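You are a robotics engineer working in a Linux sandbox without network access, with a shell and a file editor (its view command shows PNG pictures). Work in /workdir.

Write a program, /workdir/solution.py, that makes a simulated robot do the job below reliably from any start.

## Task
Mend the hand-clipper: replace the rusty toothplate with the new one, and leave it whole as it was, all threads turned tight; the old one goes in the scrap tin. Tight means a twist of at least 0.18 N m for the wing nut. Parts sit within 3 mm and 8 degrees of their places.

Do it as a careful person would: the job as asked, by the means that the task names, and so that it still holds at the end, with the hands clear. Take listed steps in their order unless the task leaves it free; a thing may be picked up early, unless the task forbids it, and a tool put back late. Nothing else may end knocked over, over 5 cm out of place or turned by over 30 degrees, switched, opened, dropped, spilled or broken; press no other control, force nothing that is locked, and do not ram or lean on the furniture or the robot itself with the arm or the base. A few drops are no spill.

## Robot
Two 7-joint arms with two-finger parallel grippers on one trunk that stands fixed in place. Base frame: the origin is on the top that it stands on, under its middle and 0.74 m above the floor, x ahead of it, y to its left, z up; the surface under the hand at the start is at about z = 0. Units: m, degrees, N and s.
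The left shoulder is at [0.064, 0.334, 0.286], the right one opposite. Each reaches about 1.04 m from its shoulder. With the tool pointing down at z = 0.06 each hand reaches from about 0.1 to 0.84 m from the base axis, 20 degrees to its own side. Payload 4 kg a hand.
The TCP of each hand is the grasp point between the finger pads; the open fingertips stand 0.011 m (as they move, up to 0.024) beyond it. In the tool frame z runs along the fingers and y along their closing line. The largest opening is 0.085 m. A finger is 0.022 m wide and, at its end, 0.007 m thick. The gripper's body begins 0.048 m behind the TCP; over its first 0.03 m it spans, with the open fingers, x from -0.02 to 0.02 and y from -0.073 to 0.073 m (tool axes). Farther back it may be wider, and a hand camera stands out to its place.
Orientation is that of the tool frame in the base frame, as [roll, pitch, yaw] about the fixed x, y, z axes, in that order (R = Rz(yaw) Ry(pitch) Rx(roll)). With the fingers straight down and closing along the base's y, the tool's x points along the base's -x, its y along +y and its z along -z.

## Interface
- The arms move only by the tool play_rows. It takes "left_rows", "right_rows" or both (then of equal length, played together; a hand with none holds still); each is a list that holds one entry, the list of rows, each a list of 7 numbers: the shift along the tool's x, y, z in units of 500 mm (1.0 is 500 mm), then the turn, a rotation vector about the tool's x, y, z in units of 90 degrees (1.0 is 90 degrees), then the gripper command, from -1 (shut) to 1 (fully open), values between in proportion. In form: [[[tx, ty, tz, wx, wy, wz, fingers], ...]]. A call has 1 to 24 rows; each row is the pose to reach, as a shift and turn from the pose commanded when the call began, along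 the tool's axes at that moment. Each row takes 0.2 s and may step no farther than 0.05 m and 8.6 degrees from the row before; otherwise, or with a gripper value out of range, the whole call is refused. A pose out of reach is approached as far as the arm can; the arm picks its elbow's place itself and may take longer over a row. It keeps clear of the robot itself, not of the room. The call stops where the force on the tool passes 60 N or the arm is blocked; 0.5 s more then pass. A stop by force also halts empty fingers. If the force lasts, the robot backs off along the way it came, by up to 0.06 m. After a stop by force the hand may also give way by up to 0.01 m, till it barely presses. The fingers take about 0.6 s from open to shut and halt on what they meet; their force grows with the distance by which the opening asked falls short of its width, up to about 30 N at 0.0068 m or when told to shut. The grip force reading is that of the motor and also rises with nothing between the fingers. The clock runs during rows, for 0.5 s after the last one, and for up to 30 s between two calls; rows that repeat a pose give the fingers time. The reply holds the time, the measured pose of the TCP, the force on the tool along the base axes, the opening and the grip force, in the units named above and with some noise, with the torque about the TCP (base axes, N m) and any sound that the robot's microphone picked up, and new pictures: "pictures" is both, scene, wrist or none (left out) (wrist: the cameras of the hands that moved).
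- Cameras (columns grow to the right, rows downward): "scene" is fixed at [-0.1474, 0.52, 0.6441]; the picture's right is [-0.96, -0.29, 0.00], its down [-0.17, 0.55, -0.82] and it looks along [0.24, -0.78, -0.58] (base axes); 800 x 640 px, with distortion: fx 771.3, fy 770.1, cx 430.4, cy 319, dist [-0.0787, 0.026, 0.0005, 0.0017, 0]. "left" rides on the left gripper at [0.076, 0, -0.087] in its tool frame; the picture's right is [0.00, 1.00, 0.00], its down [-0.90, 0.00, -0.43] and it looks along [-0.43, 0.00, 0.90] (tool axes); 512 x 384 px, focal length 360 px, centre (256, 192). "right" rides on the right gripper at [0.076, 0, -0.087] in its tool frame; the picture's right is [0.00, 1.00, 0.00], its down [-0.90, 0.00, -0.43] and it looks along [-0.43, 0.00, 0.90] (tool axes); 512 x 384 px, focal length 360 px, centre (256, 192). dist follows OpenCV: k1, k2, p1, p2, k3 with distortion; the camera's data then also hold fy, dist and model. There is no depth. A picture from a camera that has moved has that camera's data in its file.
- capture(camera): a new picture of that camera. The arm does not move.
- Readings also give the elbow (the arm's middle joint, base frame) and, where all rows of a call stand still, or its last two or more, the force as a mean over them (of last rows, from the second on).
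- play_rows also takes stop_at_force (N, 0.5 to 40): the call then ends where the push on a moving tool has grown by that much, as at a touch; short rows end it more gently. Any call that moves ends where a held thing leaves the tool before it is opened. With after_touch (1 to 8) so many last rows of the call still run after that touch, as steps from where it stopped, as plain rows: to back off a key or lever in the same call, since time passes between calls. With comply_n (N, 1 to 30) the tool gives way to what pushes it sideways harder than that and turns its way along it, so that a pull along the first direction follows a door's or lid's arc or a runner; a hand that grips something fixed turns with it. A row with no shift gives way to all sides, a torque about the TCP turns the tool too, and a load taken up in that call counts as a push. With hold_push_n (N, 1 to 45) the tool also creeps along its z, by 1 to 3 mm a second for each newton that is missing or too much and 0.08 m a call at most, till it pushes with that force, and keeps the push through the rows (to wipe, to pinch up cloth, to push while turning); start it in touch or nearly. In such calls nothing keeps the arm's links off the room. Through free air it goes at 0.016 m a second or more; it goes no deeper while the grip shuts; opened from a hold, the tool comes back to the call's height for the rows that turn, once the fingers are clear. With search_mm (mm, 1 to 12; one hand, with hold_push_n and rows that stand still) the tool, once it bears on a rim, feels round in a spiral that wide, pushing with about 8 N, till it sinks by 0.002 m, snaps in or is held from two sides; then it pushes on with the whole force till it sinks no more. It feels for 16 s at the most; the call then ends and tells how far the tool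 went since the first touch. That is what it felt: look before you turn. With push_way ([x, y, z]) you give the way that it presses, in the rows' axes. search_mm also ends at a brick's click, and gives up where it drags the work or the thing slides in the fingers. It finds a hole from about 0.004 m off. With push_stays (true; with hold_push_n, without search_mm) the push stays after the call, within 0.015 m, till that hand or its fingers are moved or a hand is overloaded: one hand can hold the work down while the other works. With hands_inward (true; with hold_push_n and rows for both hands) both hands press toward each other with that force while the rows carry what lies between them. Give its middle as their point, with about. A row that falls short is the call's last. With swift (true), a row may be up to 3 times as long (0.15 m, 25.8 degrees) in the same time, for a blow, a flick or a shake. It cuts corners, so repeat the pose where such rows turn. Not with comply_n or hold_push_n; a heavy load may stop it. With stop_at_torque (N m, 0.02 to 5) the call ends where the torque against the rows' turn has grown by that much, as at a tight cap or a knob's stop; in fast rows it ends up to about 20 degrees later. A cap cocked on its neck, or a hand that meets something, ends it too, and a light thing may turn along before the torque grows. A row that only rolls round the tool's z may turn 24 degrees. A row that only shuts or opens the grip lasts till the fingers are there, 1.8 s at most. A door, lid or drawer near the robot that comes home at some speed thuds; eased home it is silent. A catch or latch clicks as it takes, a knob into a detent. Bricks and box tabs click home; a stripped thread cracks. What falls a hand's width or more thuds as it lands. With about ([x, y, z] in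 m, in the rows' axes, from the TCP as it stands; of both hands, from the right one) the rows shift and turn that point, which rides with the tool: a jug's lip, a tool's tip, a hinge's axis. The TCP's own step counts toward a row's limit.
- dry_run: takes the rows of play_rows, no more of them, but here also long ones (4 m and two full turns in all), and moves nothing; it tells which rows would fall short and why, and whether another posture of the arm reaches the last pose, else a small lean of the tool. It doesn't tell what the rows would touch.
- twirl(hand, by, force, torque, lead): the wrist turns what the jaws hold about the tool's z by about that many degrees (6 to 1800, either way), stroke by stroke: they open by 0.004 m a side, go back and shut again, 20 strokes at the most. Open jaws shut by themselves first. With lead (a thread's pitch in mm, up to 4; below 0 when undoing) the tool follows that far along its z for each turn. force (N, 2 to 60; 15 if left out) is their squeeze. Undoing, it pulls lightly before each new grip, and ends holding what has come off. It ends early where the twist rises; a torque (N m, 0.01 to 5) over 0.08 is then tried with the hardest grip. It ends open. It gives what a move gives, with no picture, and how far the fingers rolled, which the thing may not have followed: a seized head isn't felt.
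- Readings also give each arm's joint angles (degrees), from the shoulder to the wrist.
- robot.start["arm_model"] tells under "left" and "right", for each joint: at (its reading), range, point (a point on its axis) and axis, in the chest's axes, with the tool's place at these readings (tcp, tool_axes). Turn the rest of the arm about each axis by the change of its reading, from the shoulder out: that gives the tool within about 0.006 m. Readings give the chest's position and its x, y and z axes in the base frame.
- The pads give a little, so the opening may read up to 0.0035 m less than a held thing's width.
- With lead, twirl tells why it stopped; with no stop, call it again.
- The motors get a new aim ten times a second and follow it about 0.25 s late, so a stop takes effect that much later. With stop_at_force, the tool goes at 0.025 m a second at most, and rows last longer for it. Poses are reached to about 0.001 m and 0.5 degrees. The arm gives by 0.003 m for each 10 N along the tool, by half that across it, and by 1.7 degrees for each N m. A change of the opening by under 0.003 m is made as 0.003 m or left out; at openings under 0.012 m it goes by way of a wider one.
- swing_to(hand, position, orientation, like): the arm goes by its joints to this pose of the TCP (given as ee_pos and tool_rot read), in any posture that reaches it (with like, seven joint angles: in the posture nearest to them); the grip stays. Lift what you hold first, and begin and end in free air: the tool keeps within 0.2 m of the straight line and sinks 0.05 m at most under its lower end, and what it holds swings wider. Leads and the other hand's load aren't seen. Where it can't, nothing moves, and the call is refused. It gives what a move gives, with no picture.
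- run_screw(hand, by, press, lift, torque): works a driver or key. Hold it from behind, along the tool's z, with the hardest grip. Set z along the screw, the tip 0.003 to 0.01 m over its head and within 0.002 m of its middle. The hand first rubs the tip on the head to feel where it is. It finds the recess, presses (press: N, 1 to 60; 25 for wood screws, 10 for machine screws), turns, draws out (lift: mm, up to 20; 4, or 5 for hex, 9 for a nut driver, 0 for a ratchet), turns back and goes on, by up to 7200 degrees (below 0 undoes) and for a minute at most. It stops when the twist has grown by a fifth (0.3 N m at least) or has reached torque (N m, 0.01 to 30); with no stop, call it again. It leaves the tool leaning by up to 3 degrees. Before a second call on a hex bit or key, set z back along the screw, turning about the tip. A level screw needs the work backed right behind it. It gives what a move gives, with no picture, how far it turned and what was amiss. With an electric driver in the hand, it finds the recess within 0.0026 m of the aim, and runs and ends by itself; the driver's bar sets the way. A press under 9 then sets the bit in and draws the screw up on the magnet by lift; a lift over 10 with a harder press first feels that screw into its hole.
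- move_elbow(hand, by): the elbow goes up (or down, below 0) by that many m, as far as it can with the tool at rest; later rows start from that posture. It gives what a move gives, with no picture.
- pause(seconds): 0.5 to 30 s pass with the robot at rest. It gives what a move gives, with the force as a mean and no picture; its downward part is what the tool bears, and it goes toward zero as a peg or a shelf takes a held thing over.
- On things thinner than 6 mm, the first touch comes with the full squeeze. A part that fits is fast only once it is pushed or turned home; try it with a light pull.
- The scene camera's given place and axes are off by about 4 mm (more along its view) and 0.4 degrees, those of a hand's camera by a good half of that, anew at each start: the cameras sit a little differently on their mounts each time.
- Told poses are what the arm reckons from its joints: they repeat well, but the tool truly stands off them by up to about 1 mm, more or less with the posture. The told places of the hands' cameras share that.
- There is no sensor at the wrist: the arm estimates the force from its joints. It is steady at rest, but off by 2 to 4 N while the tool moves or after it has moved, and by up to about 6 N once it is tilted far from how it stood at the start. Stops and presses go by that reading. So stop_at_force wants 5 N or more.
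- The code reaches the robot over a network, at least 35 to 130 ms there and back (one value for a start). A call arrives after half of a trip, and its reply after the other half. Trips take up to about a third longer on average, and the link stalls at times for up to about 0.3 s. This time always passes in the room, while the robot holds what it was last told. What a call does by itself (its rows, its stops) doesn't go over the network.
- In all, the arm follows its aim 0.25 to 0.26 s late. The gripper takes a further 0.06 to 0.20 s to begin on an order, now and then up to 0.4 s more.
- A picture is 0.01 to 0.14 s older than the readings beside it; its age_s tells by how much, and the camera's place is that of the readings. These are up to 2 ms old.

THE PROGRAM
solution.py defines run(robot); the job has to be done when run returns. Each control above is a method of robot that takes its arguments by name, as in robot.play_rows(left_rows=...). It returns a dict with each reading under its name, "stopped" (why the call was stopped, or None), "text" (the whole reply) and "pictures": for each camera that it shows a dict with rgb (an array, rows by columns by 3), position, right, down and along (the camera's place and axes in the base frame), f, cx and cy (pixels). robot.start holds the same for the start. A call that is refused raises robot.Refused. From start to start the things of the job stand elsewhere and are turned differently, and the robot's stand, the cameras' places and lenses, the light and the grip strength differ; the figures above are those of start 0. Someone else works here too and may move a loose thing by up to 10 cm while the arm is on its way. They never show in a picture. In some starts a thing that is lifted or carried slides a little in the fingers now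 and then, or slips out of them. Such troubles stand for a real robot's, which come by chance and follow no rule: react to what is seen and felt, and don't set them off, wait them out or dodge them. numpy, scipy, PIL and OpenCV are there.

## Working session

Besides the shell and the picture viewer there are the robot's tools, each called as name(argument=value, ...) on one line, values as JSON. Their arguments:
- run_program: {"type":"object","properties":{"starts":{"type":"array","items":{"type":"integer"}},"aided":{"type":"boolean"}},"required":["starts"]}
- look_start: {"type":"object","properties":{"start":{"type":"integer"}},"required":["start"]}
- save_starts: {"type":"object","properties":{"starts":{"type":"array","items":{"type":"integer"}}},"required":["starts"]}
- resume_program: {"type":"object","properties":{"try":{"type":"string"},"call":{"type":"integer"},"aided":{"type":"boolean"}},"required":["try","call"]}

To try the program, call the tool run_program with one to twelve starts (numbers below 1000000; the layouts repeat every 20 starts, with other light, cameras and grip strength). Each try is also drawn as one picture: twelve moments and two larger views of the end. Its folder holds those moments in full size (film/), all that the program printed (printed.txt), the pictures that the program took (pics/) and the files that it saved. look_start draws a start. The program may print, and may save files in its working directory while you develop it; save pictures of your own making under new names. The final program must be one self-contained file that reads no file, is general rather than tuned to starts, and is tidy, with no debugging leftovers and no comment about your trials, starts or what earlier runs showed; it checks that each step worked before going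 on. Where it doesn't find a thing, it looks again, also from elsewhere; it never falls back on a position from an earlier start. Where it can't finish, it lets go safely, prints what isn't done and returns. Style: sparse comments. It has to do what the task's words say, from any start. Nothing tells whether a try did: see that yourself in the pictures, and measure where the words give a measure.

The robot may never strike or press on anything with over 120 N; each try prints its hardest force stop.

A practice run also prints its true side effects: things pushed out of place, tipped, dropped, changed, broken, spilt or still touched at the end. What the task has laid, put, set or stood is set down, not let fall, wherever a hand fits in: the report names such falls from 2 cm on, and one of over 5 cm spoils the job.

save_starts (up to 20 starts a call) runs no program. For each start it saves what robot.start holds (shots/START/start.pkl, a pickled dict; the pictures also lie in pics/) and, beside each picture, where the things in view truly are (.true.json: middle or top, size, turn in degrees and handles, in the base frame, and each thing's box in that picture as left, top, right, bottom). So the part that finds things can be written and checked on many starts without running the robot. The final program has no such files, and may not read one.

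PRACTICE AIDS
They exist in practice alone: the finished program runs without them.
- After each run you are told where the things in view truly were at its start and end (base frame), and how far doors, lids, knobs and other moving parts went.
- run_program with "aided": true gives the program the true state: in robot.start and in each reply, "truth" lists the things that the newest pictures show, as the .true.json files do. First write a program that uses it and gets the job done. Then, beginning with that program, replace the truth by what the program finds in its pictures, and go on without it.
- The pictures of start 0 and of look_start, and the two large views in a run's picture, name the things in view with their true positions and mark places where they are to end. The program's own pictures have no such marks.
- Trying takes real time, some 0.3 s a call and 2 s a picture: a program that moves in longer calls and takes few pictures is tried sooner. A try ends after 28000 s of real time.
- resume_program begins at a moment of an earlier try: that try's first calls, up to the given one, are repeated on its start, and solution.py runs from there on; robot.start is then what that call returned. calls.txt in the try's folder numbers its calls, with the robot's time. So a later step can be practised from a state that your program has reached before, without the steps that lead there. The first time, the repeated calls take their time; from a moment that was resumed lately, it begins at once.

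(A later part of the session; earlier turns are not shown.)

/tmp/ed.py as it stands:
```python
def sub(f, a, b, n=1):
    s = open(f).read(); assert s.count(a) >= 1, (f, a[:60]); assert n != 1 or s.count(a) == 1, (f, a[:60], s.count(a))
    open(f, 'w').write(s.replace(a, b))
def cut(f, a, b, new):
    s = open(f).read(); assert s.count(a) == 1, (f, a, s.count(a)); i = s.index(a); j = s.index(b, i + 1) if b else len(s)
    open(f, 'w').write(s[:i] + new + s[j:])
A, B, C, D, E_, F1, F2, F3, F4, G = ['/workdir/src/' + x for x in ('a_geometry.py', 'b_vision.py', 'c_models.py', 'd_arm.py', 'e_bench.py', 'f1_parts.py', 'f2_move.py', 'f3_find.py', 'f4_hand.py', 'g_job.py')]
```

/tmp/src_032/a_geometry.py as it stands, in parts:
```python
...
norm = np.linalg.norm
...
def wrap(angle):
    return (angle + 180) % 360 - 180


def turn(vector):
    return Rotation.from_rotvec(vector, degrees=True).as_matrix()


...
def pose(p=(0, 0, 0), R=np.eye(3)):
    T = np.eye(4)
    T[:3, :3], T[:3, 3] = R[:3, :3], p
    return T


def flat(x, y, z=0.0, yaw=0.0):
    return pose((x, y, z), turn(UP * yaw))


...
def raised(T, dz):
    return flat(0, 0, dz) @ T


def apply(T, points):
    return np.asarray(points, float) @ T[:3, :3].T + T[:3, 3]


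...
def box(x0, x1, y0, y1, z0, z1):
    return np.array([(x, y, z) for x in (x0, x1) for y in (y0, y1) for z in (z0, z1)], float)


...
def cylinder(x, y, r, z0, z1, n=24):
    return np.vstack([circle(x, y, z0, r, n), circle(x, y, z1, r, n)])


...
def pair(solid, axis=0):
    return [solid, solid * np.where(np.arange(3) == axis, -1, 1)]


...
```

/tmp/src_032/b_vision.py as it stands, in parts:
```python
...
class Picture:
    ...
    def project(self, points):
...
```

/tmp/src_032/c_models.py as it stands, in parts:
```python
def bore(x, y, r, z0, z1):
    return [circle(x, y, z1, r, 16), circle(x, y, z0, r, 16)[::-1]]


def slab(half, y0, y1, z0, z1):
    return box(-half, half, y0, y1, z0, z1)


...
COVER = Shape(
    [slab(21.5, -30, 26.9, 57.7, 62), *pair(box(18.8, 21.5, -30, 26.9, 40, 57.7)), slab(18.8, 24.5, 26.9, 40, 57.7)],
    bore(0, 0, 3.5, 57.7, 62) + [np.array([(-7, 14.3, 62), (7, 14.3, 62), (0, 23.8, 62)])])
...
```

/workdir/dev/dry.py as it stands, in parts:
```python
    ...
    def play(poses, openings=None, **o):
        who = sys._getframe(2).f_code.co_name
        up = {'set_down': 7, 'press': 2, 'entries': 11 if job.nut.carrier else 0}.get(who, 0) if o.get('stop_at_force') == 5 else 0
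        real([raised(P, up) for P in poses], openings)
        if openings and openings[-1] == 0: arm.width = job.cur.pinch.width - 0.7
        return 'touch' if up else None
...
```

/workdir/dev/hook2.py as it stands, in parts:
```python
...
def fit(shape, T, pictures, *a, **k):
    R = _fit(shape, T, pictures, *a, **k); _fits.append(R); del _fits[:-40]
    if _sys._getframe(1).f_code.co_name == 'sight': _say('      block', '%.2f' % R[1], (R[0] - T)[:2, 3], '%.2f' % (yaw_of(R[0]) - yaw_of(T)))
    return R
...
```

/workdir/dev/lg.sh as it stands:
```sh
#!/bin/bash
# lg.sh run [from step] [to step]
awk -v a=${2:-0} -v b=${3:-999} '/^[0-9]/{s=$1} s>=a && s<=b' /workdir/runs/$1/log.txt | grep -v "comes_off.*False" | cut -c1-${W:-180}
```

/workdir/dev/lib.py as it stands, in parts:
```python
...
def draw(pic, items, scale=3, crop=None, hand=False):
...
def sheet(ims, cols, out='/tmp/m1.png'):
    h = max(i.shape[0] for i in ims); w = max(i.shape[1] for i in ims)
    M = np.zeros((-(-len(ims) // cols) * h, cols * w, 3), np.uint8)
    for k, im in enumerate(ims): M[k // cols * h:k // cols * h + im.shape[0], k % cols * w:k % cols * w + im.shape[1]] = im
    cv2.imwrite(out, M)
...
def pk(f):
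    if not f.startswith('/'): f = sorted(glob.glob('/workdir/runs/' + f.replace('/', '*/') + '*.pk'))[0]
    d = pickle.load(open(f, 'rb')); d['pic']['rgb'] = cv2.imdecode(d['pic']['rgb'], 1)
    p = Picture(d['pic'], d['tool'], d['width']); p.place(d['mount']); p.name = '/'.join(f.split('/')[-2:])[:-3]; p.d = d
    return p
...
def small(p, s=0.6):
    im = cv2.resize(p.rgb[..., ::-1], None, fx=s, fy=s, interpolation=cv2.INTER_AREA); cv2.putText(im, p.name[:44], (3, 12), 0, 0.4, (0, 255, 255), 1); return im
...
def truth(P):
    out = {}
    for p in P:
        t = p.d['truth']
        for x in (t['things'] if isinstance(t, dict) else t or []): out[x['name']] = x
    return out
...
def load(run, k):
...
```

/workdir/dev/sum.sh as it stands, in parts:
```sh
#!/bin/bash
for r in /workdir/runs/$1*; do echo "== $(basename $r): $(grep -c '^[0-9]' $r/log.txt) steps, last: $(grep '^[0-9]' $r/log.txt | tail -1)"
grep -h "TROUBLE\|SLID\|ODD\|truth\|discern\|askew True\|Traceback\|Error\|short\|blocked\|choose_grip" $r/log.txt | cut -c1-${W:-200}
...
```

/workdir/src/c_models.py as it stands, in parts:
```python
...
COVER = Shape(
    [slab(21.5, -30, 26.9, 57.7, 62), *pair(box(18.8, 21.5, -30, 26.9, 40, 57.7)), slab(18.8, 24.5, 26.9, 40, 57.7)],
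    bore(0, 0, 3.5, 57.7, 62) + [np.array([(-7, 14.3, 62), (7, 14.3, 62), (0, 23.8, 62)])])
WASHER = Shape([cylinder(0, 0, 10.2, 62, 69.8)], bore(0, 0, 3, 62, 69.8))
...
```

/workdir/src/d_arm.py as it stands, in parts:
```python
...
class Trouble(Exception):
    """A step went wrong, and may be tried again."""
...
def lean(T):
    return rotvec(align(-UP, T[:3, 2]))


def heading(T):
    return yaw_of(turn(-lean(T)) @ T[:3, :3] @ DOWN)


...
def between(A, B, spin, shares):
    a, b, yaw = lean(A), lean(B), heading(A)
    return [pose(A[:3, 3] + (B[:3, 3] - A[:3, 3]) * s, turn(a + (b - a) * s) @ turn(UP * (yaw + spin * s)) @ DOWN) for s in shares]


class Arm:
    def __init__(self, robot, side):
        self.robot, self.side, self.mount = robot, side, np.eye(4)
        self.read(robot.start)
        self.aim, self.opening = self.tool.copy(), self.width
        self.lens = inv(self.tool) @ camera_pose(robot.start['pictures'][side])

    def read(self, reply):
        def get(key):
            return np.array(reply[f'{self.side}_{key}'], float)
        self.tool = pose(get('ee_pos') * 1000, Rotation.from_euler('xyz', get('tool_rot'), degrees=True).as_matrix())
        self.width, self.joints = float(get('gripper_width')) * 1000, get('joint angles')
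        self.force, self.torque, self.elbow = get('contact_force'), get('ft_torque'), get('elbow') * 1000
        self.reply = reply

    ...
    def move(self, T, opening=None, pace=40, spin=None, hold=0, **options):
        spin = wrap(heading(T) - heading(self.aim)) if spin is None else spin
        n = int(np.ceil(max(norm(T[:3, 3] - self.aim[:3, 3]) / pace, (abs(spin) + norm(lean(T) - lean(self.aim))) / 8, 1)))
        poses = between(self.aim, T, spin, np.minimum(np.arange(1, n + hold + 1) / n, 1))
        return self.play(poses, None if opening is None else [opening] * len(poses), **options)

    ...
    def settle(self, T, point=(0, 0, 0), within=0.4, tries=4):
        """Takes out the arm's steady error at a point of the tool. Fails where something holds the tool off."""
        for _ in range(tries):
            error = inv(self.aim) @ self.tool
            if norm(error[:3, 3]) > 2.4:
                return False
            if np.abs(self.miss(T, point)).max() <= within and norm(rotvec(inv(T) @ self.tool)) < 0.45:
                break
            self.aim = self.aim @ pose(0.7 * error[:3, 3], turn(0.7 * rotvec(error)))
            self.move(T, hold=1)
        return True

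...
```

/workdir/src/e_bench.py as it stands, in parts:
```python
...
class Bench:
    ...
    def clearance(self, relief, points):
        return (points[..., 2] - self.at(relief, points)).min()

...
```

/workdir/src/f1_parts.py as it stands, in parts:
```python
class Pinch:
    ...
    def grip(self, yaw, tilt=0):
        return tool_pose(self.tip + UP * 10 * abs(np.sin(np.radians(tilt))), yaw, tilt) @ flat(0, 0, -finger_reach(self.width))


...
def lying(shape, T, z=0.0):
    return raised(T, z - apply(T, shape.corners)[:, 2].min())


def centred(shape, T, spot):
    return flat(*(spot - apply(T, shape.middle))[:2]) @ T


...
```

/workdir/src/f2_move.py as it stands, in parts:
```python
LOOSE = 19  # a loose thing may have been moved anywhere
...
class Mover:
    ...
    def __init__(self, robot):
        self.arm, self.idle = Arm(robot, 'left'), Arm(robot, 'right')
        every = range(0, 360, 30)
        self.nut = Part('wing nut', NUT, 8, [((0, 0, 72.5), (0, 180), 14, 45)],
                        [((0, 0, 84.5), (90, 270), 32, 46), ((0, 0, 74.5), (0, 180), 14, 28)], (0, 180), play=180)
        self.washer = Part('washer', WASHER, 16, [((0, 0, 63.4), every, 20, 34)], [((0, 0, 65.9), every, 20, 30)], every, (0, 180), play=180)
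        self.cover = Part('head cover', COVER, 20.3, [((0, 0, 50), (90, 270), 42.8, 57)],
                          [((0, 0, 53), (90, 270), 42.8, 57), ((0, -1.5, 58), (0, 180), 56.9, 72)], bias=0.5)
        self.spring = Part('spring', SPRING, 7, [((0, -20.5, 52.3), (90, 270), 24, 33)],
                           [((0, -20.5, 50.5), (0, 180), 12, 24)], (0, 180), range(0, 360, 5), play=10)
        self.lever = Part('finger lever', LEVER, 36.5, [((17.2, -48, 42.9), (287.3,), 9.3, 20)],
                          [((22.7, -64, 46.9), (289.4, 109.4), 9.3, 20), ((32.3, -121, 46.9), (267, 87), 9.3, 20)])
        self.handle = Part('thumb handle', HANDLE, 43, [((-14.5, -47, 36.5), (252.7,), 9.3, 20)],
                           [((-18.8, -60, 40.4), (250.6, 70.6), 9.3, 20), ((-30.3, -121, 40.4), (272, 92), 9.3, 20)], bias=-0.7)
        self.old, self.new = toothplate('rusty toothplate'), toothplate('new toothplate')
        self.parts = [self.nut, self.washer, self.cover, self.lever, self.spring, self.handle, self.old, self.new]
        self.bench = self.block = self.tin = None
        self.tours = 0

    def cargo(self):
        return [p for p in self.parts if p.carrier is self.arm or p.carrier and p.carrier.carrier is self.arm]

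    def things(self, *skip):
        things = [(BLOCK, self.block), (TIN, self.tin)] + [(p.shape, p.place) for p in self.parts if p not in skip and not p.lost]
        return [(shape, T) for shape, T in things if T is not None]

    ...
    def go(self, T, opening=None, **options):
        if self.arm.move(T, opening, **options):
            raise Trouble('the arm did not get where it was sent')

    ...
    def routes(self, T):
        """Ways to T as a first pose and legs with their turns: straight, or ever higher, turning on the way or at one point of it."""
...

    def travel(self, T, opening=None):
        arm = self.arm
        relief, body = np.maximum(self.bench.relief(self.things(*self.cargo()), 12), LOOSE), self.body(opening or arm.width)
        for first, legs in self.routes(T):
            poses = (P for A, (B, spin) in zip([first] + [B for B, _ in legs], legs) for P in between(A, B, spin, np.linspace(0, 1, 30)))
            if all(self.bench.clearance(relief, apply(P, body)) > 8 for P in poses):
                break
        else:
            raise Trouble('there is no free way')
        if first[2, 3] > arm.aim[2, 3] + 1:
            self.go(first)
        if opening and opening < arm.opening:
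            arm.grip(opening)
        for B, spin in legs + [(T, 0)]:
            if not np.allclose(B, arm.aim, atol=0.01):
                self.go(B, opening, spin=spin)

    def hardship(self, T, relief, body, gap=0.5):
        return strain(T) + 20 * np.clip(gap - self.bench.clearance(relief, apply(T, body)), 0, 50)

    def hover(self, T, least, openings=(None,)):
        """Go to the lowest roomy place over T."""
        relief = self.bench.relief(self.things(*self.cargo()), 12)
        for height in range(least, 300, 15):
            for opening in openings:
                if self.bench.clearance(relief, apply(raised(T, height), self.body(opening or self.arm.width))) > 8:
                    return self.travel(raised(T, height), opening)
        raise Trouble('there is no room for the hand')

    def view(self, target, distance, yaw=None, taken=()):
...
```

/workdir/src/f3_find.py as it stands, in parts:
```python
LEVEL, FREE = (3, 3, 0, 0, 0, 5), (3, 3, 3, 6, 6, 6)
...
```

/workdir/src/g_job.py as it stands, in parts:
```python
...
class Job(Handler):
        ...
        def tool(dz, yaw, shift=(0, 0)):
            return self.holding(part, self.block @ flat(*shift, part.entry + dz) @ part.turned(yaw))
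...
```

```bash
cd /workdir; W=260 dev/lg.sh 035_start68 22 26 | head -70; echo; W=260 dev/lg.sh 036_start68 24 24
```

```text
22 put on the finger lever | call 325 t 492 cpu 57
      block 0.79 [0.33 0.32] 0.00
      regard #59 finger lever still 0.69 slid 0.69 d [-0.02 -0.04 -0.04] [-0.22 -0.07 -0.01]  true-est [-0.6  0.4 -0.6] tilt 0
      block 0.79 [-0.14  0.04] 0.02
      regard #60 finger lever still 0.68 slid 0.68 d [-0.02 -0.03  0.02] [-0.19 -0.04 -0.02]  true-est [-0.4  0.9 -0.2] tilt 0
      play {'stop_at_force': 5} None at [ 257.5 -163.4   96.3] goal [ 257.89 -163.31   96.62] F [-0.5 -1.2  1.7] tq [ 0.15 -0.09 -0.14] q7 -158.6 []
      play {'stop_at_force': 8} None at [ 257.7 -163.3   69.5] goal [ 257.89 -163.31   70.12] F [-1.8 -0.1  1.7] tq [-0.12 -0.16  0.01] q7 -157.7 []
      play {'stop_at_force': 5} touch at [ 257.6 -163.3   67.7] goal [ 257.89 -163.31   65.12] F [-1.   0.   3.2] tq [-0.01 -0.02 -0.15] q7 -157.5 []
   t508 press #60  w9.6 0.58  
   t511 spot #61 finger lever (241.1 -115.1 0.0 y-0.4 t0.0) w85.3 True  score 0.58
   t511 spot #61 spring (240.4 -115.4 0.0 y-1.3 t0.0) w85.3 True  score 0.52
23 pick up the head cover | call 343 t 511 cpu 57
   t514 spot #62 head cover (235.0 -331.5 -40.0 y-0.3 t0.0) w85.3 True  score 0.77
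   t523 pick #63 head cover (234.8 -331.3 -27.1 y-0.3 t0.1) w42.9 None  score 0.65
24 put on the head cover | call 353 t 523 cpu 58
      block 0.67 [-0.23  0.07] -0.01
      regard #64 head cover still 0.71 slid 0.71 d [-0.01  0.03 -0.02] [-0.05 -0.06 -0.04]  true-est [0.5 0.3 0.2] tilt 0
      block 0.66 [-0.   -0.02] -0.03
      regard #65 head cover still 0.70 slid 0.71 d [-0.05  0.02 -0.15] [-0.   -0.08 -0.01]  true-est [0.2 0.1 0.1] tilt 0
      block 0.67 [ 0.12 -0.04] -0.02
      regard #66 head cover still 0.71 slid 0.72 d [-0.05  0.02 -0.15] [ 0.03 -0.07 -0.03]  true-est [0.  0.7 0.3] tilt 0
      block 0.65 [ 0.01 -0.03] 0.02
      regard #67 head cover still 0.71 slid 0.71 d [-0.01  0.03 -0.21] [ 0.01 -0.03 -0.05]  true-est [-0.  -0.   0.1] tilt 0
      block 0.67 [-0.04  0.11] 0.01
      regard #68 head cover still 0.70 slid 0.71 d [-0.04  0.03 -0.2 ] [ 0.02 -0.02 -0.06]  true-est [ 0.1 -0.   0.1] tilt 0
      block 0.68 [ 0.1  -0.18] -0.00
      regard #69 head cover still 0.70 slid 0.70 d [-0.02  0.01 -0.23] [ 0.04 -0.03 -0.05]  true-est [-0.1  0.3  0.3] tilt 0
      block 0.66 [-0.07  0.02] -0.02
      regard #70 head cover still 0.71 slid 0.71 d [-0.04  0.01 -0.17] [-0.01 -0.05 -0.02]  true-est [-0.2  0.3 -0.1] tilt 0
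      block 0.66 [-0.09  0.09] -0.02
      regard #71 head cover still 0.70 slid 0.71 d [ 0.02  0.03 -0.25] [-0.01 -0.03 -0.03]  true-est [-0.2  0.5  0.1] tilt 0
      block 0.68 [-0.05  0.06] 0.02
      regard #72 head cover still 0.71 slid 0.72 d [ 0.02  0.04 -0.23] [-0.    0.02 -0.02]  true-est [0.1 0.6 0.2] tilt 1
      block 0.66 [0.13 0.11] 0.03
      regard #73 head cover still 0.70 slid 0.71 d [ 0.01  0.03 -0.23] [-0.03  0.01 -0.03]  true-est [ 0.3 -0.   0.7] tilt 0
      play {'stop_at_force': 11} None at [ 240.6 -114.4   89.7] goal [ 241.96 -113.75   84.9 ] F [-7.2 -2.2  9.5] tq [-0.13 -0.02 -0.02] q7 -149.1 []
   TROUBLE Trouble('the head cover does not go on') call 399 at (240.6 -114.4 89.8 y133.6 t179.5) tion.py", line 1462, in put_on
      play {'stop_at_force': 20} None at [ 244.9 -112.1  137. ] goal [ 241.96 -113.75  135.  ] F [-0.5 -0.6  0.1] tq [ 0.22 -0.12 -0.27] q7 -150.2 []
25 lay the head cover aside | call 400 t 561 cpu 60
   t562 parking #73 head cover (244.9 -111.8 64.6 y0.3 t0.7) w42.9 (356.0 41.5 -40.0 y-0.0 t0.0)  
      regard #74 head cover still 0.73 slid 0.74 d [ 0.1   0.05 -0.25] [ 0.05  0.28 -0.05]  true-est [0.5 0.7 0.4] tilt 1
      play {'stop_at_force': 5} touch at [359.9  43.7  32. ] goal [356.43  41.55  24.6 ] F [-2.6 -0.3  2.3] tq [-0.09 -0.31 -0.12] q7 -122.4 []
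   t570 set_down #74 head cover (356.0 41.5 -40.0 y-0.0 t0.0) w57.2 None  
   t571 spot #75 head cover (360.5 43.6 -40.0 y0.1 t0.0) w57.2 True  score 0.74
26 pick up the head cover | call 409 t 571 cpu 61
   t574 spot #76 head cover (360.5 43.7 -40.0 y0.1 t0.0) w85.3 True  score 0.76
   t580 pick #77 head cover (364.4 43.7 -27.2 y0.2 t0.5) w42.9 None  score 0.65

24 put on the head cover | call 354 t 524 cpu 2
        * go None at [ 234.4 -331.7  119.9] goal [ 234.86 -331.78  120.16] rot [ 0.1   0.2  -0.36] F [ 0.5 -1.2  0.8] w 42.9 [  78.7   62.9   13.5   36.1  -12.2   82.  -160.8] 2 
        * go None at [ 239.5 -115.1  120.3] goal [ 240.86 -115.38  120.16] rot [-0.3  -0.18 -0.31] F [ 0.4 -0.4  1.1] w 42.9 [  76.4   34.7   12.7   95.9   -9.    50.3 -150.6] 6 
        * go None at [ 239.7 -115.4  106.4] goal [ 240.86 -115.38  106.16] rot [-0.3   0.02 -0.31] F [ 0.1 -0.7  0.7] w 42.9 [  76.2   36.1   12.5   96.4   -9.3   48.5 -150.3] 1 
      block 0.66 [-0.07 -0.06] 0.01
      regard #64 head cover still 0.72 slid 0.73 d [ 0.07  0.04 -0.11] [-0.03 -0.01 -0.06]  true-est [ 0.1  0.9 -0.2] tilt 0
        * go None at [ 239.6 -115.3   95.3] goal [ 240.79 -115.45   95.16] rot [-0.3   0.02 -0.3 ] F [ 0.4 -0.8  1.4] w 42.9 [  76.1   37.1   12.3   97.1   -9.7   46.9 -150. ] 2 
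      block 0.63 [-0.03  0.08] -0.02
      regard #65 head cover still 0.73 slid 0.73 d [ 0.1   0.04 -0.13] [ 0.01  0.05 -0.06]  true-est [ 0.2  0.8 -0.3] tilt 0
        * go None at [ 239.7 -115.4   95.2] goal [ 240.76 -115.36   95.16] rot [-0.3   0.02 -0.32] F [ 0.5 -1.1  1.6] w 42.9 [  76.1   37.2   12.3   97.    -9.7   46.9 -150. ] 1 
        * settle None at [ 240.4 -115.4   95.1] goal [ 240.76 -115.36   95.16] rot [0.1  0.02 0.08] F [-0.5 -0.4  0.7] w 42.9 [  75.5   37.2   12.    96.8   -9.9   47.2 -149.2] 2 
        * settle None at [ 240.4 -115.5   95.1] goal [ 240.76 -115.36   95.16] rot [0.1  0.02 0.08] F [-0.4 -0.4  0.4] w 42.9 [  75.5   37.3   12.    96.8   -9.9   47.2 -149.2] 2 
        * settle None at [ 240.4 -115.5   95.1] goal [ 240.76 -115.36   95.16] rot [0.1  0.02 0.08] F [-0.4 -0.4  0.7] w 42.9 [  75.5   37.3   12.    96.8   -9.9   47.2 -149.2] 2 
        * settle None at [ 241.1 -115.4   95.2] goal [ 240.76 -115.36   95.16] rot [0.2  0.02 0.18] F [-2.8  0.1  1.4] w 42.9 [  75.4   37.3   11.9   96.6   -9.9   47.4 -149.1] 2 
      play {'stop_at_force': 11} None at [ 241.  -115.6   84.9] goal [ 240.76 -115.36   85.16] F [-2.7 -0.1  1.7] tq [ 0.09 -0.05 -0.19] q7 -148.9 []
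        * entries None at [ 241.  -115.6   84.9] goal [ 240.76 -115.36   85.16] rot [0.2  0.12 0.18] F [-2.7 -0.1  1.7] w 42.9 [  75.3   38.3   11.8   97.1  -10.2   46.  -148.9] 7 
      play {'stop_at_force': 8} None at [ 241.  -115.3   75.1] goal [ 240.76 -115.36   74.86] F [-2.5 -1.3  1.7] tq [ 0.11  0.1  -0.01] q7 -148.6 []
        * put_on None at [ 241.  -115.3   75.1] goal [ 240.76 -115.36   74.86] rot [0.2  0.02 0.08] F [-2.5 -1.3  1.7] w 42.9 [  75.1   39.2   11.6   97.7  -10.6   44.4 -148.6] 3 
      play {'stop_at_force': 5} touch at [ 240.7 -115.    71.9] goal [ 240.76 -115.36   69.86] F [-1.5 -1.7  2.8] tq [ 0.23  0.   -0.17] q7 -148.5 []
        * press touch at [ 240.7 -115.    71.9] goal [ 240.76 -115.36   69.86] rot [0.1  0.02 0.08] F [-1.5 -1.7  2.8] w 42.9 [  75.2   39.5   11.6   97.9  -10.7   43.9 -148.5] 4  row 4 (left hand): the force on the tool changed by as much as was asked; the co
   t540 press #65  w42.9 0.04  
        * press None at [ 240.7 -115.    71.9] goal [ 240.77 -114.86   71.9 ] rot [ 0.2  -0.08  0.18] F [-2.3 -3.1  2.1] w 42.9 [  75.1   39.5   11.5   97.9  -10.7   43.8 -148.4] 2 
      play {'stop_at_force': 5} None at [ 240.7 -114.9   71.9] goal [ 240.77 -114.86   69.86] F [-3.  -1.9  6.4] tq [ 0.22  0.03 -0.18] q7 -148.4 []
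        * press None at [ 240.7 -114.9   71.9] goal [ 240.77 -114.86   69.86] rot [ 0.2  -0.08  0.18] F [-3.  -1.9  6.4] w 42.9 [  75.1   39.5   11.5   98.   -10.7   43.7 -148.4] 2 
   t541 press #65  w42.9 0.04  
        * let_go None at [ 240.8 -114.9   71.9] goal [ 240.77 -114.86   69.86] rot [0.1  0.02 0.08] F [-0.1 -1.8  1.9] w 57.2 [  75.2   39.5   11.6   97.9  -10.7   43.9 -148.5] 1 
        * go None at [ 241.9 -114.6  100.5] goal [ 240.77 -114.86   99.86] rot [ 0.1  -0.08  0.18] F [-1.9 -0.6  0.8] w 57.2 [  75.6   36.7   12.4   96.7  -10.    47.9 -148.9] 1 
        * put_on None at [ 241.  -114.9  120. ] goal [ 240.77 -114.86  119.86] rot [ 0.1  -0.08 -0.42] F [-1.5 -1.1  1.4] w 85.3 [  76.1   34.9   13.    95.6   -9.6   50.7 -149.8] 1 
   t545 spot #66 head cover (241.1 -115.2 0.0 y0.1 t0.0) w85.3 True  score 0.73
```

```bash
cd /workdir; grep -n "" runs/035_start68/calls.txt | sed -n '356,376p' | cut -c1-330
```

```text
356:356 527.0 s play_rows
357:357 527.7 s play_rows
358:358 527.8 s capture
359:359 529.1 s play_rows
360:360 529.2 s capture
361:361 530.1 s play_rows
362:362 530.8 s play_rows
363:363 531.8 s play_rows
364:364 531.8 s capture
365:365 532.7 s play_rows
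366:366 533.5 s play_rows
367:367 534.5 s play_rows
368:368 534.5 s capture
369:369 535.5 s play_rows
370:370 536.3 s play_rows
371:371 537.3 s play_rows
372:372 537.3 s capture
373:373 538.2 s play_rows
374:374 539.0 s play_rows
375:375 540.0 s play_rows
376:376 540.0 s capture
```

```bash
cd /workdir; cat > /tmp/t.py <<'E'
exec(open('/workdir/dev/lib.py').read())
P=[pk(f) for f in sorted(glob.glob('/workdir/runs/035_start68/*.pk'))[61:80]]
for p in P:
    tr=truth([p]); c=tr.get('head cover'); s=tr.get('spring') or tr.get('coil spring')
    print(p.name[-22:], p.tool[:3,3], 'h%.1f'%heading(p.tool), lean(p.tool), c and (c['centre'],c['foot_top_z'],c['tilt']), )
print([ (n,t['centre'],t.get('foot_top_z'),t.get('tilt')) for n,t in truth([P[3]]).items()])
sheet([small(p,0.9) for p in (P[2],P[3],P[5],P[11])],2)
E
python /tmp/t.py
```

```text
t68/062_reach_for-pick [ 235.19 -331.1    75.62] h-90.4 [ 0.59 -0.07  0.  ] ([0.235, -0.333, 0.011], [0.0, 0.022], 0)
035_start68/063_pick-f [ 235.82 -331.51   31.6 ] h-90.4 [-0.07 -0.33  0.  ] ([0.235, -0.333, 0.011], [0.0, 0.022], 0)
rt68/064_sight-entries [ 241.87 -114.76  104.44] h-89.9 [-0.1 -0.5  0. ] ([0.242, -0.116, 0.084], [0.073, 0.095], 0)
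rt68/065_sight-entries [ 242.12 -115.43  101.47] h-90.0 [-0.35 -0.51  0.  ] ([0.242, -0.117, 0.081], [0.07, 0.092], 0)
rt68/066_sight-entries [ 242.36 -116.11  101.29] h-89.9 [-0.14 -0.49  0.  ] ([0.242, -0.117, 0.081], [0.07, 0.092], 0)
rt68/067_sight-entries [ 242.31 -116.32  101.47] h-89.9 [-0.35 -0.69  0.  ] ([0.242, -0.118, 0.081], [0.07, 0.092], 0)
rt68/068_sight-entries [ 242.28 -116.27  101.49] h-90.0 [-0.52 -0.56  0.  ] ([0.242, -0.118, 0.081], [0.07, 0.092], 0)
rt68/069_sight-entries [ 242.5  -116.6   101.33] h-90.0 [-0.4  -0.47  0.  ] ([0.242, -0.118, 0.081], [0.07, 0.092], 0)
rt68/070_sight-entries [ 242.62 -116.7   101.65] h-90.0 [-0.26 -0.38  0.  ] ([0.242, -0.118, 0.081], [0.07, 0.092], 0)
rt68/071_sight-entries [ 242.48 -116.86  101.51] h-89.9 [-0.37 -0.69  0.  ] ([0.242, -0.118, 0.081], [0.07, 0.092], 0)
rt68/072_sight-entries [ 242.19 -116.8   101.4 ] h-89.9 [-0.67 -0.79  0.  ] ([0.242, -0.118, 0.081], [0.07, 0.092], 1)
rt68/073_sight-entries [ 241.16 -114.38   93.84] h-90.0 [-0.18 -0.27  0.  ] ([0.241, -0.116, 0.074], [0.062, 0.085], 0)
start68/074_set_down-f [359.66  43.77  64.2 ] h-89.8 [ 0.25 -0.96  0.  ] ([0.36, 0.043, 0.044], [0.032, 0.055], 1)
art68/075_park-attempt [360.61  43.92  62.22] h-89.9 [ 0.15 -0.9   0.  ] ([0.36, 0.043, 0.011], [0.0, 0.022], 0)
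t68/076_reach_for-pick [364.37  45.8   77.11] h-89.9 [ 0.46 -0.65  0.  ] ([0.36, 0.043, 0.011], [0.0, 0.022], 0)
035_start68/077_pick-f [364.51  46.06  31.85] h-89.8 [ 0.5  -0.59  0.  ] ([0.364, 0.043, 0.011], [0.0, 0.022], 0)
rt68/078_sight-entries [ 244.6  -110.79  104.65] h-89.9 [ 0.73 -0.53  0.  ] ([0.244, -0.114, 0.084], [0.073, 0.095], 0)
rt68/079_sight-entries [ 245.08 -111.1   101.79] h-89.8 [ 0.39 -0.51  0.  ] ([0.245, -0.114, 0.081], [0.07, 0.092], 0)
rt68/080_sight-entries [ 244.98 -111.58  101.62] h-89.8 [ 0.6  -0.49  0.  ] ([0.245, -0.115, 0.081], [0.07, 0.092], 0)
[('new toothplate', [0.24, -0.094, 0.042], [0.035, 0.05], 0), ('thumb handle', [0.223, -0.18, 0.043], [0.035, 0.052], 0), ('finger lever', [0.253, -0.174, 0.047], [0.041, 0.052], 0), ('head cover', [0.242, -0.117, 0.081], [0.07, 0.092], 0), ('brass washer', [0.14, -0.057, 0.004], [0.0, 0.008], 0), ('wing nut', [0.129, -0.117, 0.01], [0.0, 0.019], 0), ('rusty toothplate', [0.252, 0.081, 0.011], [0.004, 0.019], 0), ('scrap tin', [0.252, 0.082, 0.012], [0.0, 0.024], 0), ('clipper leaflet', [0.445, -0.246, 0.133], [0.0, 0.265], 0)]
```

View /tmp/m1.png

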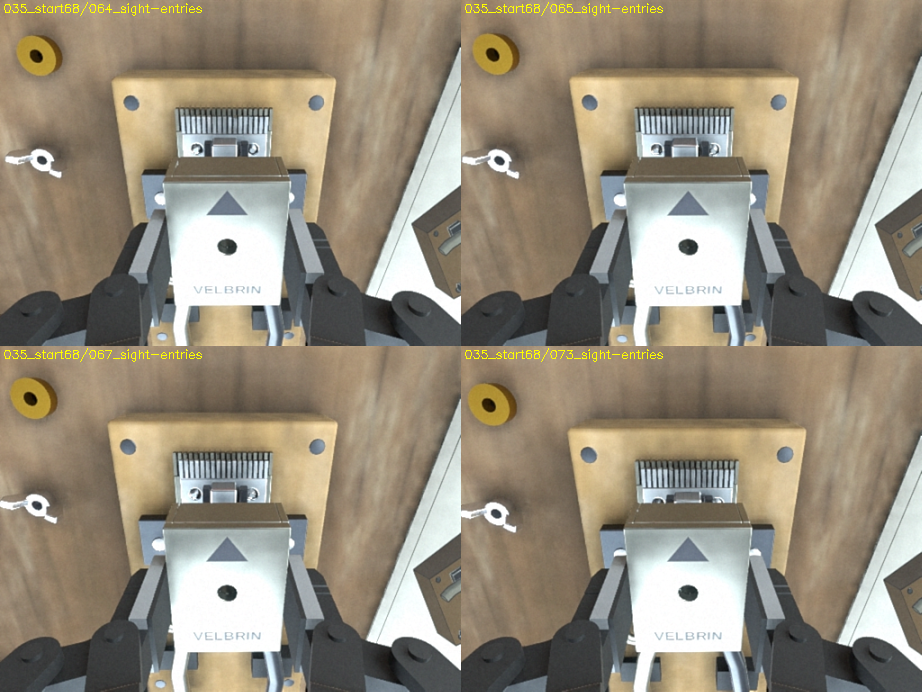

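```bash
cd /workdir; cat > /tmp/t.py <<'E'
exec(open('/workdir/dev/lib.py').read())
import os
ims=[]
for f in sorted(glob.glob('/workdir/runs/*/*.pk')):
    if os.path.getmtime(f) < 0: continue
    if not any(k in f for k in ('recover','mend','extra','drop')): continue
    try: d=pickle.load(open(f,'rb'))
    except Exception: continue
    t=d.get('truth') or []
    t=t['things'] if isinstance(t,dict) else t
    for x in t:
        if x['name']=='head cover' and (x.get('tilt') or 0)>60:
            print(f, x['tilt'], x['centre']); ims.append(f)
print(len(ims))
E
timeout 250 python /tmp/t.py | tail -12; W=200 dev/lg.sh 035_start62 8 11 | head -50
```

```text
/workdir/runs/023_start23/043_view-recover.pk 63 [0.294, -0.23, 0.06]
/workdir/runs/024_start23/039__mend1-_drop.pk 63 [0.288, -0.229, 0.06]
/workdir/runs/024_start23/041_view-recover.pk 63 [0.288, -0.229, 0.06]
/workdir/runs/024_start23/042_view-recover.pk 63 [0.288, -0.229, 0.06]
/workdir/runs/024_start23/043_view-recover.pk 63 [0.288, -0.229, 0.06]
/workdir/runs/024_start23/048_view-recover.pk 180 [0.395, 0.125, 0.011]
/workdir/runs/024_start23/049_view-recover.pk 180 [0.395, 0.125, 0.011]
/workdir/runs/024_start23/050_view-recover.pk 180 [0.395, 0.125, 0.011]
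/workdir/runs/024_start23/055_view-recover.pk 90 [0.392, 0.125, 0.029]
/workdir/runs/024_start23/056_view-recover.pk 90 [0.392, 0.125, 0.029]
/workdir/runs/024_start23/057_view-recover.pk 90 [0.392, 0.125, 0.029]
14
8 lay the finger lever aside | call 159 t 295 cpu 46
   t297 parking #26 finger lever (139.5 -65.6 41.1 y-0.2 t0.1) w9.7 (291.5 229.3 -41.5 y29.8 t0.0)  
      regard #27 finger lever still 0.56 slid 0.61 d [0.02 0.17 0.23] [-0.16 -0.07  0.08]  true-est [-0.3  1.  -0.3] tilt 0
      play {'stop_at_force': 5} touch at [329.8 197.4  26.4] goal [330.3  196.57  19.02] F [-0.4  1.5  2.9] tq [-0.3  -0.08 -0.06] q7 -153.1 []
   t319 set_down #27 finger lever (291.5 229.3 -41.5 y29.8 t0.0) w19.9 None  
   t320 spot #28 finger lever (290.3 230.7 -41.5 y30.0 t0.0) w19.9 True  score 0.67
9 take off the thumb handle | call 172 t 320 cpu 47
      play {} short at [137.4 -92.7 104.8] goal [ 124.78 -111.15  106.14] F [-0.7  0.3  0.6] tq [-0.06 -0.27 -0.1 ] q7 -175.2 []
   TROUBLE Trouble('the arm did not get where it was sent') call 175 at (137.4 -92.7 104.8 y-132.6 t179.6) "solution.py", line 861, in go
      play {'stop_at_force': 20} short at [137.3 -92.7 109.2] goal [137.4 -92.7 135. ] F [-0.5  0.1  1. ] tq [-0.02 -0.16 -0.05] q7 -175.5 []
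10 take off the thumb handle | call 177 t 327 cpu 47
      askew True elbow off 179 roll off 41 [ 117.3   42.4   59.8  107.2  -43.7   57.5 -175.5] (137.5 -92.4 109.0 y-70.7 t179.6)
      play {} short at [137.6 -92.3 110.3] goal [137.3 -92.7 200. ] F [-0.8  0.   0.6] tq [-0.05 -0.15 -0.04] q7 -175.6 []
      play {'stop_at_force': 10} None at [137.8 -92.5 110.8] goal [137.6 -92.3 110.3] F [0.1 0.5 0.7] tq [ 0.05 -0.07  0.05] q7 -124.3 []
   t340 spot #29 thumb handle (139.1 -64.6 0.0 y-0.3 t0.0) w85.1 True  score 0.60
   TROUBLE Slipped('it slipped out of the fingers') call 196 at (124.2 -111.4 108.3 y162.4 t179.9) olution.py", line 556, in play
      play {'stop_at_force': 20} None at [ 124.3 -111.6  135.7] goal [ 124.2 -111.4  135. ] F [-0.6  0.2 -0.7] tq [-0.03 -0.14 -0.16] q7 -143.5 []
   truth [('thumb handle', [0.119, -0.127, 0.06], -6.0, 24, [0.027, 0.094])]
11 find the thumb handle | call 199 t 354 cpu 48
      discern #35 thumb handle [ 120.82 -129.92   20.  ] 130 score 0.49 cpu 286 [ 118.74 -127.11   59.83] yaw -4 tilt 24 ([0.119, -0.127, 0.06], -6.0, 24, [0.027, 0.094])
   t363 recover #35 thumb handle (152.2 -56.4 41.9 y-4.2 t24.5) w85.1 None   fitted False astray True
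```

```bash
cd /workdir; cat > /tmp/t.py <<'E'
exec(open('/workdir/dev/lib.py').read())
ims=[]
for k in ('048','049','050','055','056','057'):
    p=pk('024_start23/'+k); t=truth([p])['head cover']; c=p.project(np.array(t['centre'])*1000)
    x,y=np.clip(c.astype(int),70,[442,314]); ims.append(cv2.resize(p.rgb[y-70:y+70,x-70:x+70,::-1],None,fx=2.5,fy=2.5,interpolation=cv2.INTER_CUBIC))
sheet(ims,3)
E
python /tmp/t.py
```

```text
(no output)
```

View /tmp/m1.png

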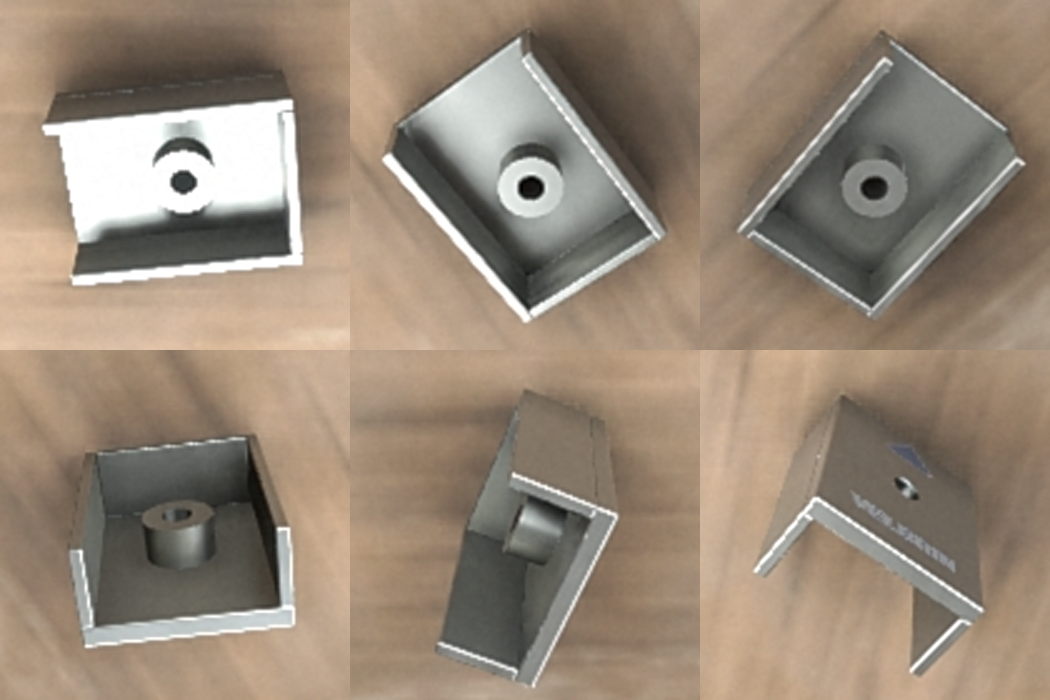

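```bash
cd /workdir; cp -r src /tmp/src_035; cat > /tmp/t.py <<'E'
exec(open('/tmp/ed.py').read())
sub(C, """*pair(box(18.8, 21.5, -30, 26.9, 40, 57.7)), slab(18.8, 24.5, 26.9, 40, 57.7)],
    bore(0, 0, 3.5, 57.7, 62)""", """*pair(box(18.8, 21.5, -30, 26.9, 40, 57.7)), slab(18.8, 24.5, 26.9, 40, 57.7), cylinder(0, 0, 8, 48, 57.7)],
    bore(0, 0, 3.5, 48, 62)""")
sub(F2, "COVER, 20.3,", "COVER, 30,")
sub(D, "if norm(error[:3, 3]) > 2.4:", "if norm(error[:3, 3]) > 2.4 and norm(self.force) > 6.5:")
E
python /tmp/t.py; cat > /tmp/t.py <<'E'
exec(open('/workdir/dev/lib.py').read())
ims=[]
for k in ('048','049','050','055','056','057'):
    p=pk('024_start23/'+k); t=truth([p])['head cover']; c=np.array(t['centre'])*1000
    best=None
    for att in ([pose(R=turn([0,180,0]))] if k<'051' else [pose(R=turn([90,0,0])),pose(R=turn([-90,0,0]))]):
        for y in range(0,360,20):
            T=centred(COVER,lying(COVER,flat(0,0,0,y)@att),c); f=fit(COVER,T,[p],LEVEL)
            if not best or f[1]>best[1]: best=f
    print(k,best[1]); ims.append(draw(p,[(COVER,best[0])],2.5,(140,140)))
sheet(ims,3)
E
python /tmp/t.py
```

```text
048 0.6204503923418465
049 0.5515366419645835
050 0.540076478582428
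055 0.5937777771956071
056 0.601833885077296
057 0.5269447377967182
```

View /tmp/m1.png

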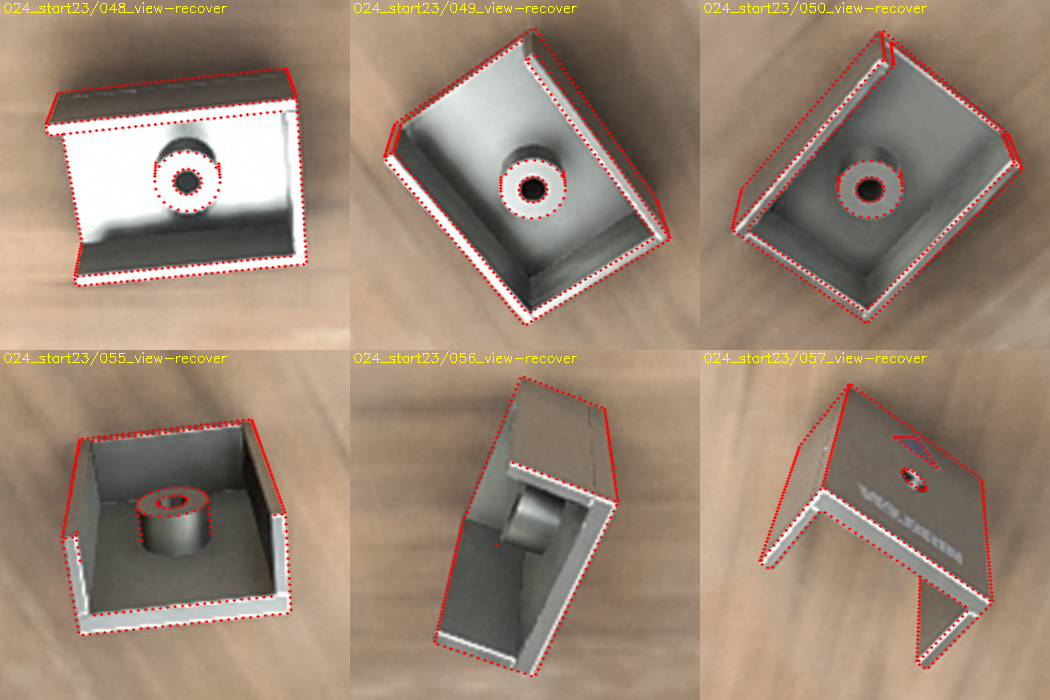

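```bash
cd /workdir; grep -H -A2 "TROUBLE Slipped" runs/0[23]*/log.txt | grep -v "play {" | grep -v '^--' | sed 's/runs\///; s/\/log.txt//; s/TROUBLE Slipped//; s/olution.py.*//' | cut -c1-210 | grep -v "find the" | tail -60
```

```text
021_start39:   ('it slipped out of the fingers') call 280 at (136.9 -7.9 62.1 y178.9 t167.9) 
021_start39-   truth [('new toothplate', [0.144, -0.008, 0.007], 75.0, 0, [0.0, 0.015])]
023_start23:   ('test') call 223 at (300.3 -226.0 116.7 y-90.2 t179.9) 
023_start23-   truth [('head cover', [0.294, -0.23, 0.06], 5.0, 63, [0.035, 0.085])]
024_start23:   ('test') call 219 at (300.6 -226.6 117.3 y-0.1 t179.9) 
024_start23-   truth [('head cover', [0.288, -0.229, 0.06], -20.0, 63, [0.035, 0.085])]
024_start23:   ('test') call 332 at (343.3 -255.7 101.7 y179.6 t179.8) 
024_start23-   truth [('wing nut', [0.343, -0.256, 0.04], -1.0, 0, [0.03, 0.049])]
024_start23:   ('test') call 391 at (317.2 -234.9 87.1 y6.7 t178.9) 
024_start23-   truth [('brass washer', [0.315, -0.234, 0.041], -8.0, 0, [0.037, 0.045])]
024_start23:   ('test') call 438 at (235.7 -263.6 100.1 y90.3 t179.9) 
024_start23-   truth [('new toothplate', [0.223, -0.26, 0.022], 0.0, 64, [0.0, 0.044])]
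024_start23:   ('test') call 502 at (336.1 -272.9 95.5 y-142.1 t179.9) 
024_start23-   truth [('finger lever', [0.357, -0.28, 0.031], 44.0, 22, [-0.001, 0.063]), ('coil spring', [0.42, -0.388, 0.006], 122.0, 57, [-0.002, 0.014])]
024_start23:   ('test') call 910 at (281.4 -246.7 111.4 y-75.2 t179.5) 
024_start23-   truth [('thumb handle', [0.192, -0.306, 0.008], 28.0, 0, [0.0, 0.017])]
025_start23:   ('test') call 223 at (336.3 -272.8 96.0 y37.6 t179.9) 
025_start23-   truth [('finger lever', [0.382, -0.273, 0.028], 50.0, 18, [-0.001, 0.056]), ('coil spring', [0.348, -0.258, 0.042], 50.0, 20, [0.032, 0.051])]
026_start23:   ('test') call 244 at (282.1 -247.2 111.2 y15.1 t179.6) 
026_start23-   truth [('thumb handle', [0.193, -0.271, 0.02], -126.0, 164, [-0.01, 0.05])]
030_start47:   ('it slipped out of the fingers') call 339 at (291.0 -116.7 120.6 y152.0 t179.4) 
030_start47-   truth [('head cover', [0.29, -0.117, 0.051], 0.0, 0, [0.04, 0.062])]
032_start54:   ('it slipped out of the fingers') call 133 at (289.9 -164.8 94.3 y-90.3 t179.7) 
032_start54-   truth [('head cover', [0.29, -0.167, 0.051], 0.0, 0, [0.04, 0.062])]
032_start54:   ('it slipped out of the fingers') call 192 at (267.1 -263.3 121.7 y50.6 t179.8) 
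032_start54-   truth [('finger lever', [0.262, -0.253, 0.05], -46.0, 0, [0.045, 0.055]), ('coil spring', [0.277, -0.212, 0.054], -46.0, 1, [0.048, 0.06])]
034_start63:   ('it slipped out of the fingers') call 196 at (277.4 16.6 124.3 y-36.8 t179.6) 
034_start63-   truth [('rusty toothplate', [0.281, 0.006, 0.011], -4.0, 0, [0.004, 0.019])]
034_start63:   ('it slipped out of the fingers') call 404 at (150.3 -143.6 34.3 y-122.4 t178.3) 
034_start63-   truth [('finger lever', [0.137, -0.151, 0.005], -30.0, 0, [0.0, 0.01]), ('coil spring', [0.145, -0.111, 0.009], -31.0, 27, [0.001, 0.017])]
034_start63:   ('it slipped out of the fingers') call 462 at (403.4 -209.5 121.0 y-179.6 t179.7) 
034_start63-   truth [('head cover', [0.395, -0.227, 0.011], -20.0, 0, [0.0, 0.022])]
035_start62:   ('it slipped out of the fingers') call 196 at (124.2 -111.4 108.3 y162.4 t179.9) 
035_start62-   truth [('thumb handle', [0.119, -0.127, 0.06], -6.0, 24, [0.027, 0.094])]
035_start64:   ('it slipped out of the fingers') call 253 at (396.2 71.6 38.2 y0.0 t180.0) 
035_start64-   truth [('thumb handle', [0.392, 0.054, 0.008], -1.0, 0, [0.0, 0.017])]
035_start69:   ('it slipped out of the fingers') call 177 at (141.1 -195.7 36.6 y-90.2 t178.3) 
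035_start69-   truth [('thumb handle', [0.152, -0.208, 0.008], 38.0, 0, [0.0, 0.017])]
035_start71:   ('it slipped out of the fingers') call 110 at (139.0 -212.8 122.2 y88.8 t179.9) 
035_start71-   truth [('brass washer', [0.143, -0.213, 0.004], 36.0, 0, [0.0, 0.008])]
035_start71:   ('it slipped out of the fingers') call 165 at (350.7 -57.4 121.5 y-163.0 t179.4) 
035_start71-   truth [('finger lever', [0.28, -0.076, 0.005], -41.0, 0, [0.0, 0.01])]
035_start73:   ('it slipped out of the fingers') call 364 at (116.6 -149.7 122.4 y-90.7 t179.8) 
035_start73-   truth [('head cover', [0.1, -0.15, 0.011], 22.0, 0, [0.0, 0.022])]
```

```bash
cd /workdir; cat > /tmp/t.py <<'E'
exec(open('/tmp/ed.py').read())
sub(D, '''

class Arm:
''', '''

def strides(A, B, spin, pace):
    n = int(np.ceil(max(norm(B[:3, 3] - A[:3, 3]) / pace, (abs(spin) + norm(lean(B) - lean(A))) / 8, 1)))
    return between(A, B, spin, np.arange(1, n + 1) / n)


class Arm:
''')
cut(D, '''        spin = wrap(heading(T) - heading(self.aim)) if spin is None else spin
''', '''        return self.play(poses, None if opening''', '''        poses = strides(self.aim, T, wrap(heading(T) - heading(self.aim)) if spin is None else spin, pace)
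        poses += poses[-1:] * hold
''')
cut(F2, "    def travel(self", "    def hardship(", '''    def travel(self, T, opening=None):
        arm = self.arm
        relief, body = np.maximum(self.bench.relief(self.things(*self.cargo()), 12), LOOSE), self.body(opening or arm.width)
        for first, legs in self.routes(T):
            spans = [(A, B, spin) for A, (B, spin) in zip([first] + [B for B, _ in legs], legs)]
            if all(self.bench.clearance(relief, apply(P, body)) > 8 for span in spans for P in between(*span, np.linspace(0, 1, 30))):
                break
        else:
            raise Trouble('there is no free way')
        if self.cargo():
            return self.carry([first] + [P for span in spans for P in strides(*span, 25)], T, relief, body)
        if first[2, 3] > arm.aim[2, 3] + 1:
            self.go(first)
        if opening and opening < arm.opening:
            arm.grip(opening)
        for B, spin in legs + [(T, 0)]:
            if not np.allclose(B, arm.aim, atol=0.01):
                self.go(B, opening, spin=spin)

    def carry(self, route, T, relief, body):
        """Follows a free route as low as the things under it allow, since the load may slip."""
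        ends = self.arm.aim[2, 3], T[2, 3]
        needs = np.array([ends[0], *(max(P[2, 3] + 14 - self.bench.clearance(relief, apply(P, body)), min(ends)) for P in route), ends[1]])
        ramps = 30 * np.maximum(np.abs(np.arange(len(needs)) - np.arange(1, len(route) + 1)[:, None]) - 1, 0)
        route = [raised(P, min(z - P[2, 3], 0)) for P, z in zip(route, (needs - ramps).max(1))]
        if self.arm.play(strides(self.arm.aim, route[0], 0, 40) + route[1:] + strides(route[-1], T, 0, 40)):
            raise Trouble('the arm did not get where it was sent')

''')
E
python /tmp/t.py; cat dev/dry.py
```

```text
exec(open('/workdir/dev/lib.py').read())
def dry(r, verbose=False, tweak=None):
    global fit, imprint
    job = load(r, 1); P = [pk(f) for f in sorted(glob.glob(f'/workdir/runs/{r}/*.pk'))[:12]]
    T, pts = leaflet_pts(truth(P)['clipper leaflet']); X = apply(T, pts)
    from scipy.spatial import cKDTree; tree = cKDTree(X)
    arm = job.arm; real = arm.play
    def play(poses, openings=None, **o):
        who = sys._getframe(2).f_code.co_name
        up = {'set_down': 7, 'press': 2, 'entries': 11 if job.nut.carrier else 0}.get(who, 0) if o.get('stop_at_force') == 5 else 0
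        real([raised(P, up) for P in poses], openings)
        if openings and openings[-1] == 0: arm.width = job.cur.pinch.width - 0.7
        return 'touch' if up else None
    arm.play = play; job.limber = arm.raise_elbow = lambda: None; arm.picture = lambda: None; arm.twist = lambda: 0
    job.spot = lambda *a: True; job.regard = job.sight = lambda *a: None; job.showing = lambda *a: None; job.sprung = lambda *a: True; job.find_tin = lambda *a: True
    def check_tin(): job.view(job.tin[:3, 3], 260); job.scrapped = True
    job.check_tin = check_tin
    job.comes_off = lambda: job.nut.fitted
    def tighten():
        job.grasp_nut(job.window()); job.tight = True; job.let_go(job.nut); job.nut.set(job.block)
    job.tighten = tighten
    fit = lambda shape, T, *a, **k: (T, 1); imprint = lambda s, *a: s
    if tweak: tweak(job)
    out = []; t0 = time.time()
    for k in range(60):
        step = job.next_step()
        if not step: break
        job.cur = step[2] if len(step) > 2 else job.nut; n = len(job.path); arm.joints[6] = posture(arm.aim)[1]
        ok = job.attempt(*step); path = job.path[n:]
        gap = min(tree.query(apply(P, hand_points(40)))[0].min() for P in path[::2]) if path else 99
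        out.append((step[0], ok, gap, max([P[2, 3] for P in path] or [0]), max([strain(P) for P in path] or [0])))
        if verbose: print(k, *[round(v) if isinstance(v, float) else v for v in out[-1]], job.cur.middle.round(), 'tilt %.0f' % tilt_of(job.cur.place), 'lean', lean(arm.aim).round(), 'h %.0f' % heading(arm.aim))
    print(r, 'steps', len(out), 'troubles', sum(not o[1] for o in out), 'gap %.0f' % min(o[2] for o in out), min(out, key=lambda o: o[2])[0], '| top', [round(o[3]) for o in out if 'lay' in o[0] or 'put on' in o[0]], 'strain %.0f' % max(o[4] for o in out), 'cpu %.0f' % (time.time() - t0))
    return job
if __name__ == '__main__' and len(sys.argv) > 1:
    for r in sys.argv[1:]: dry(r, len(sys.argv) == 2)
```

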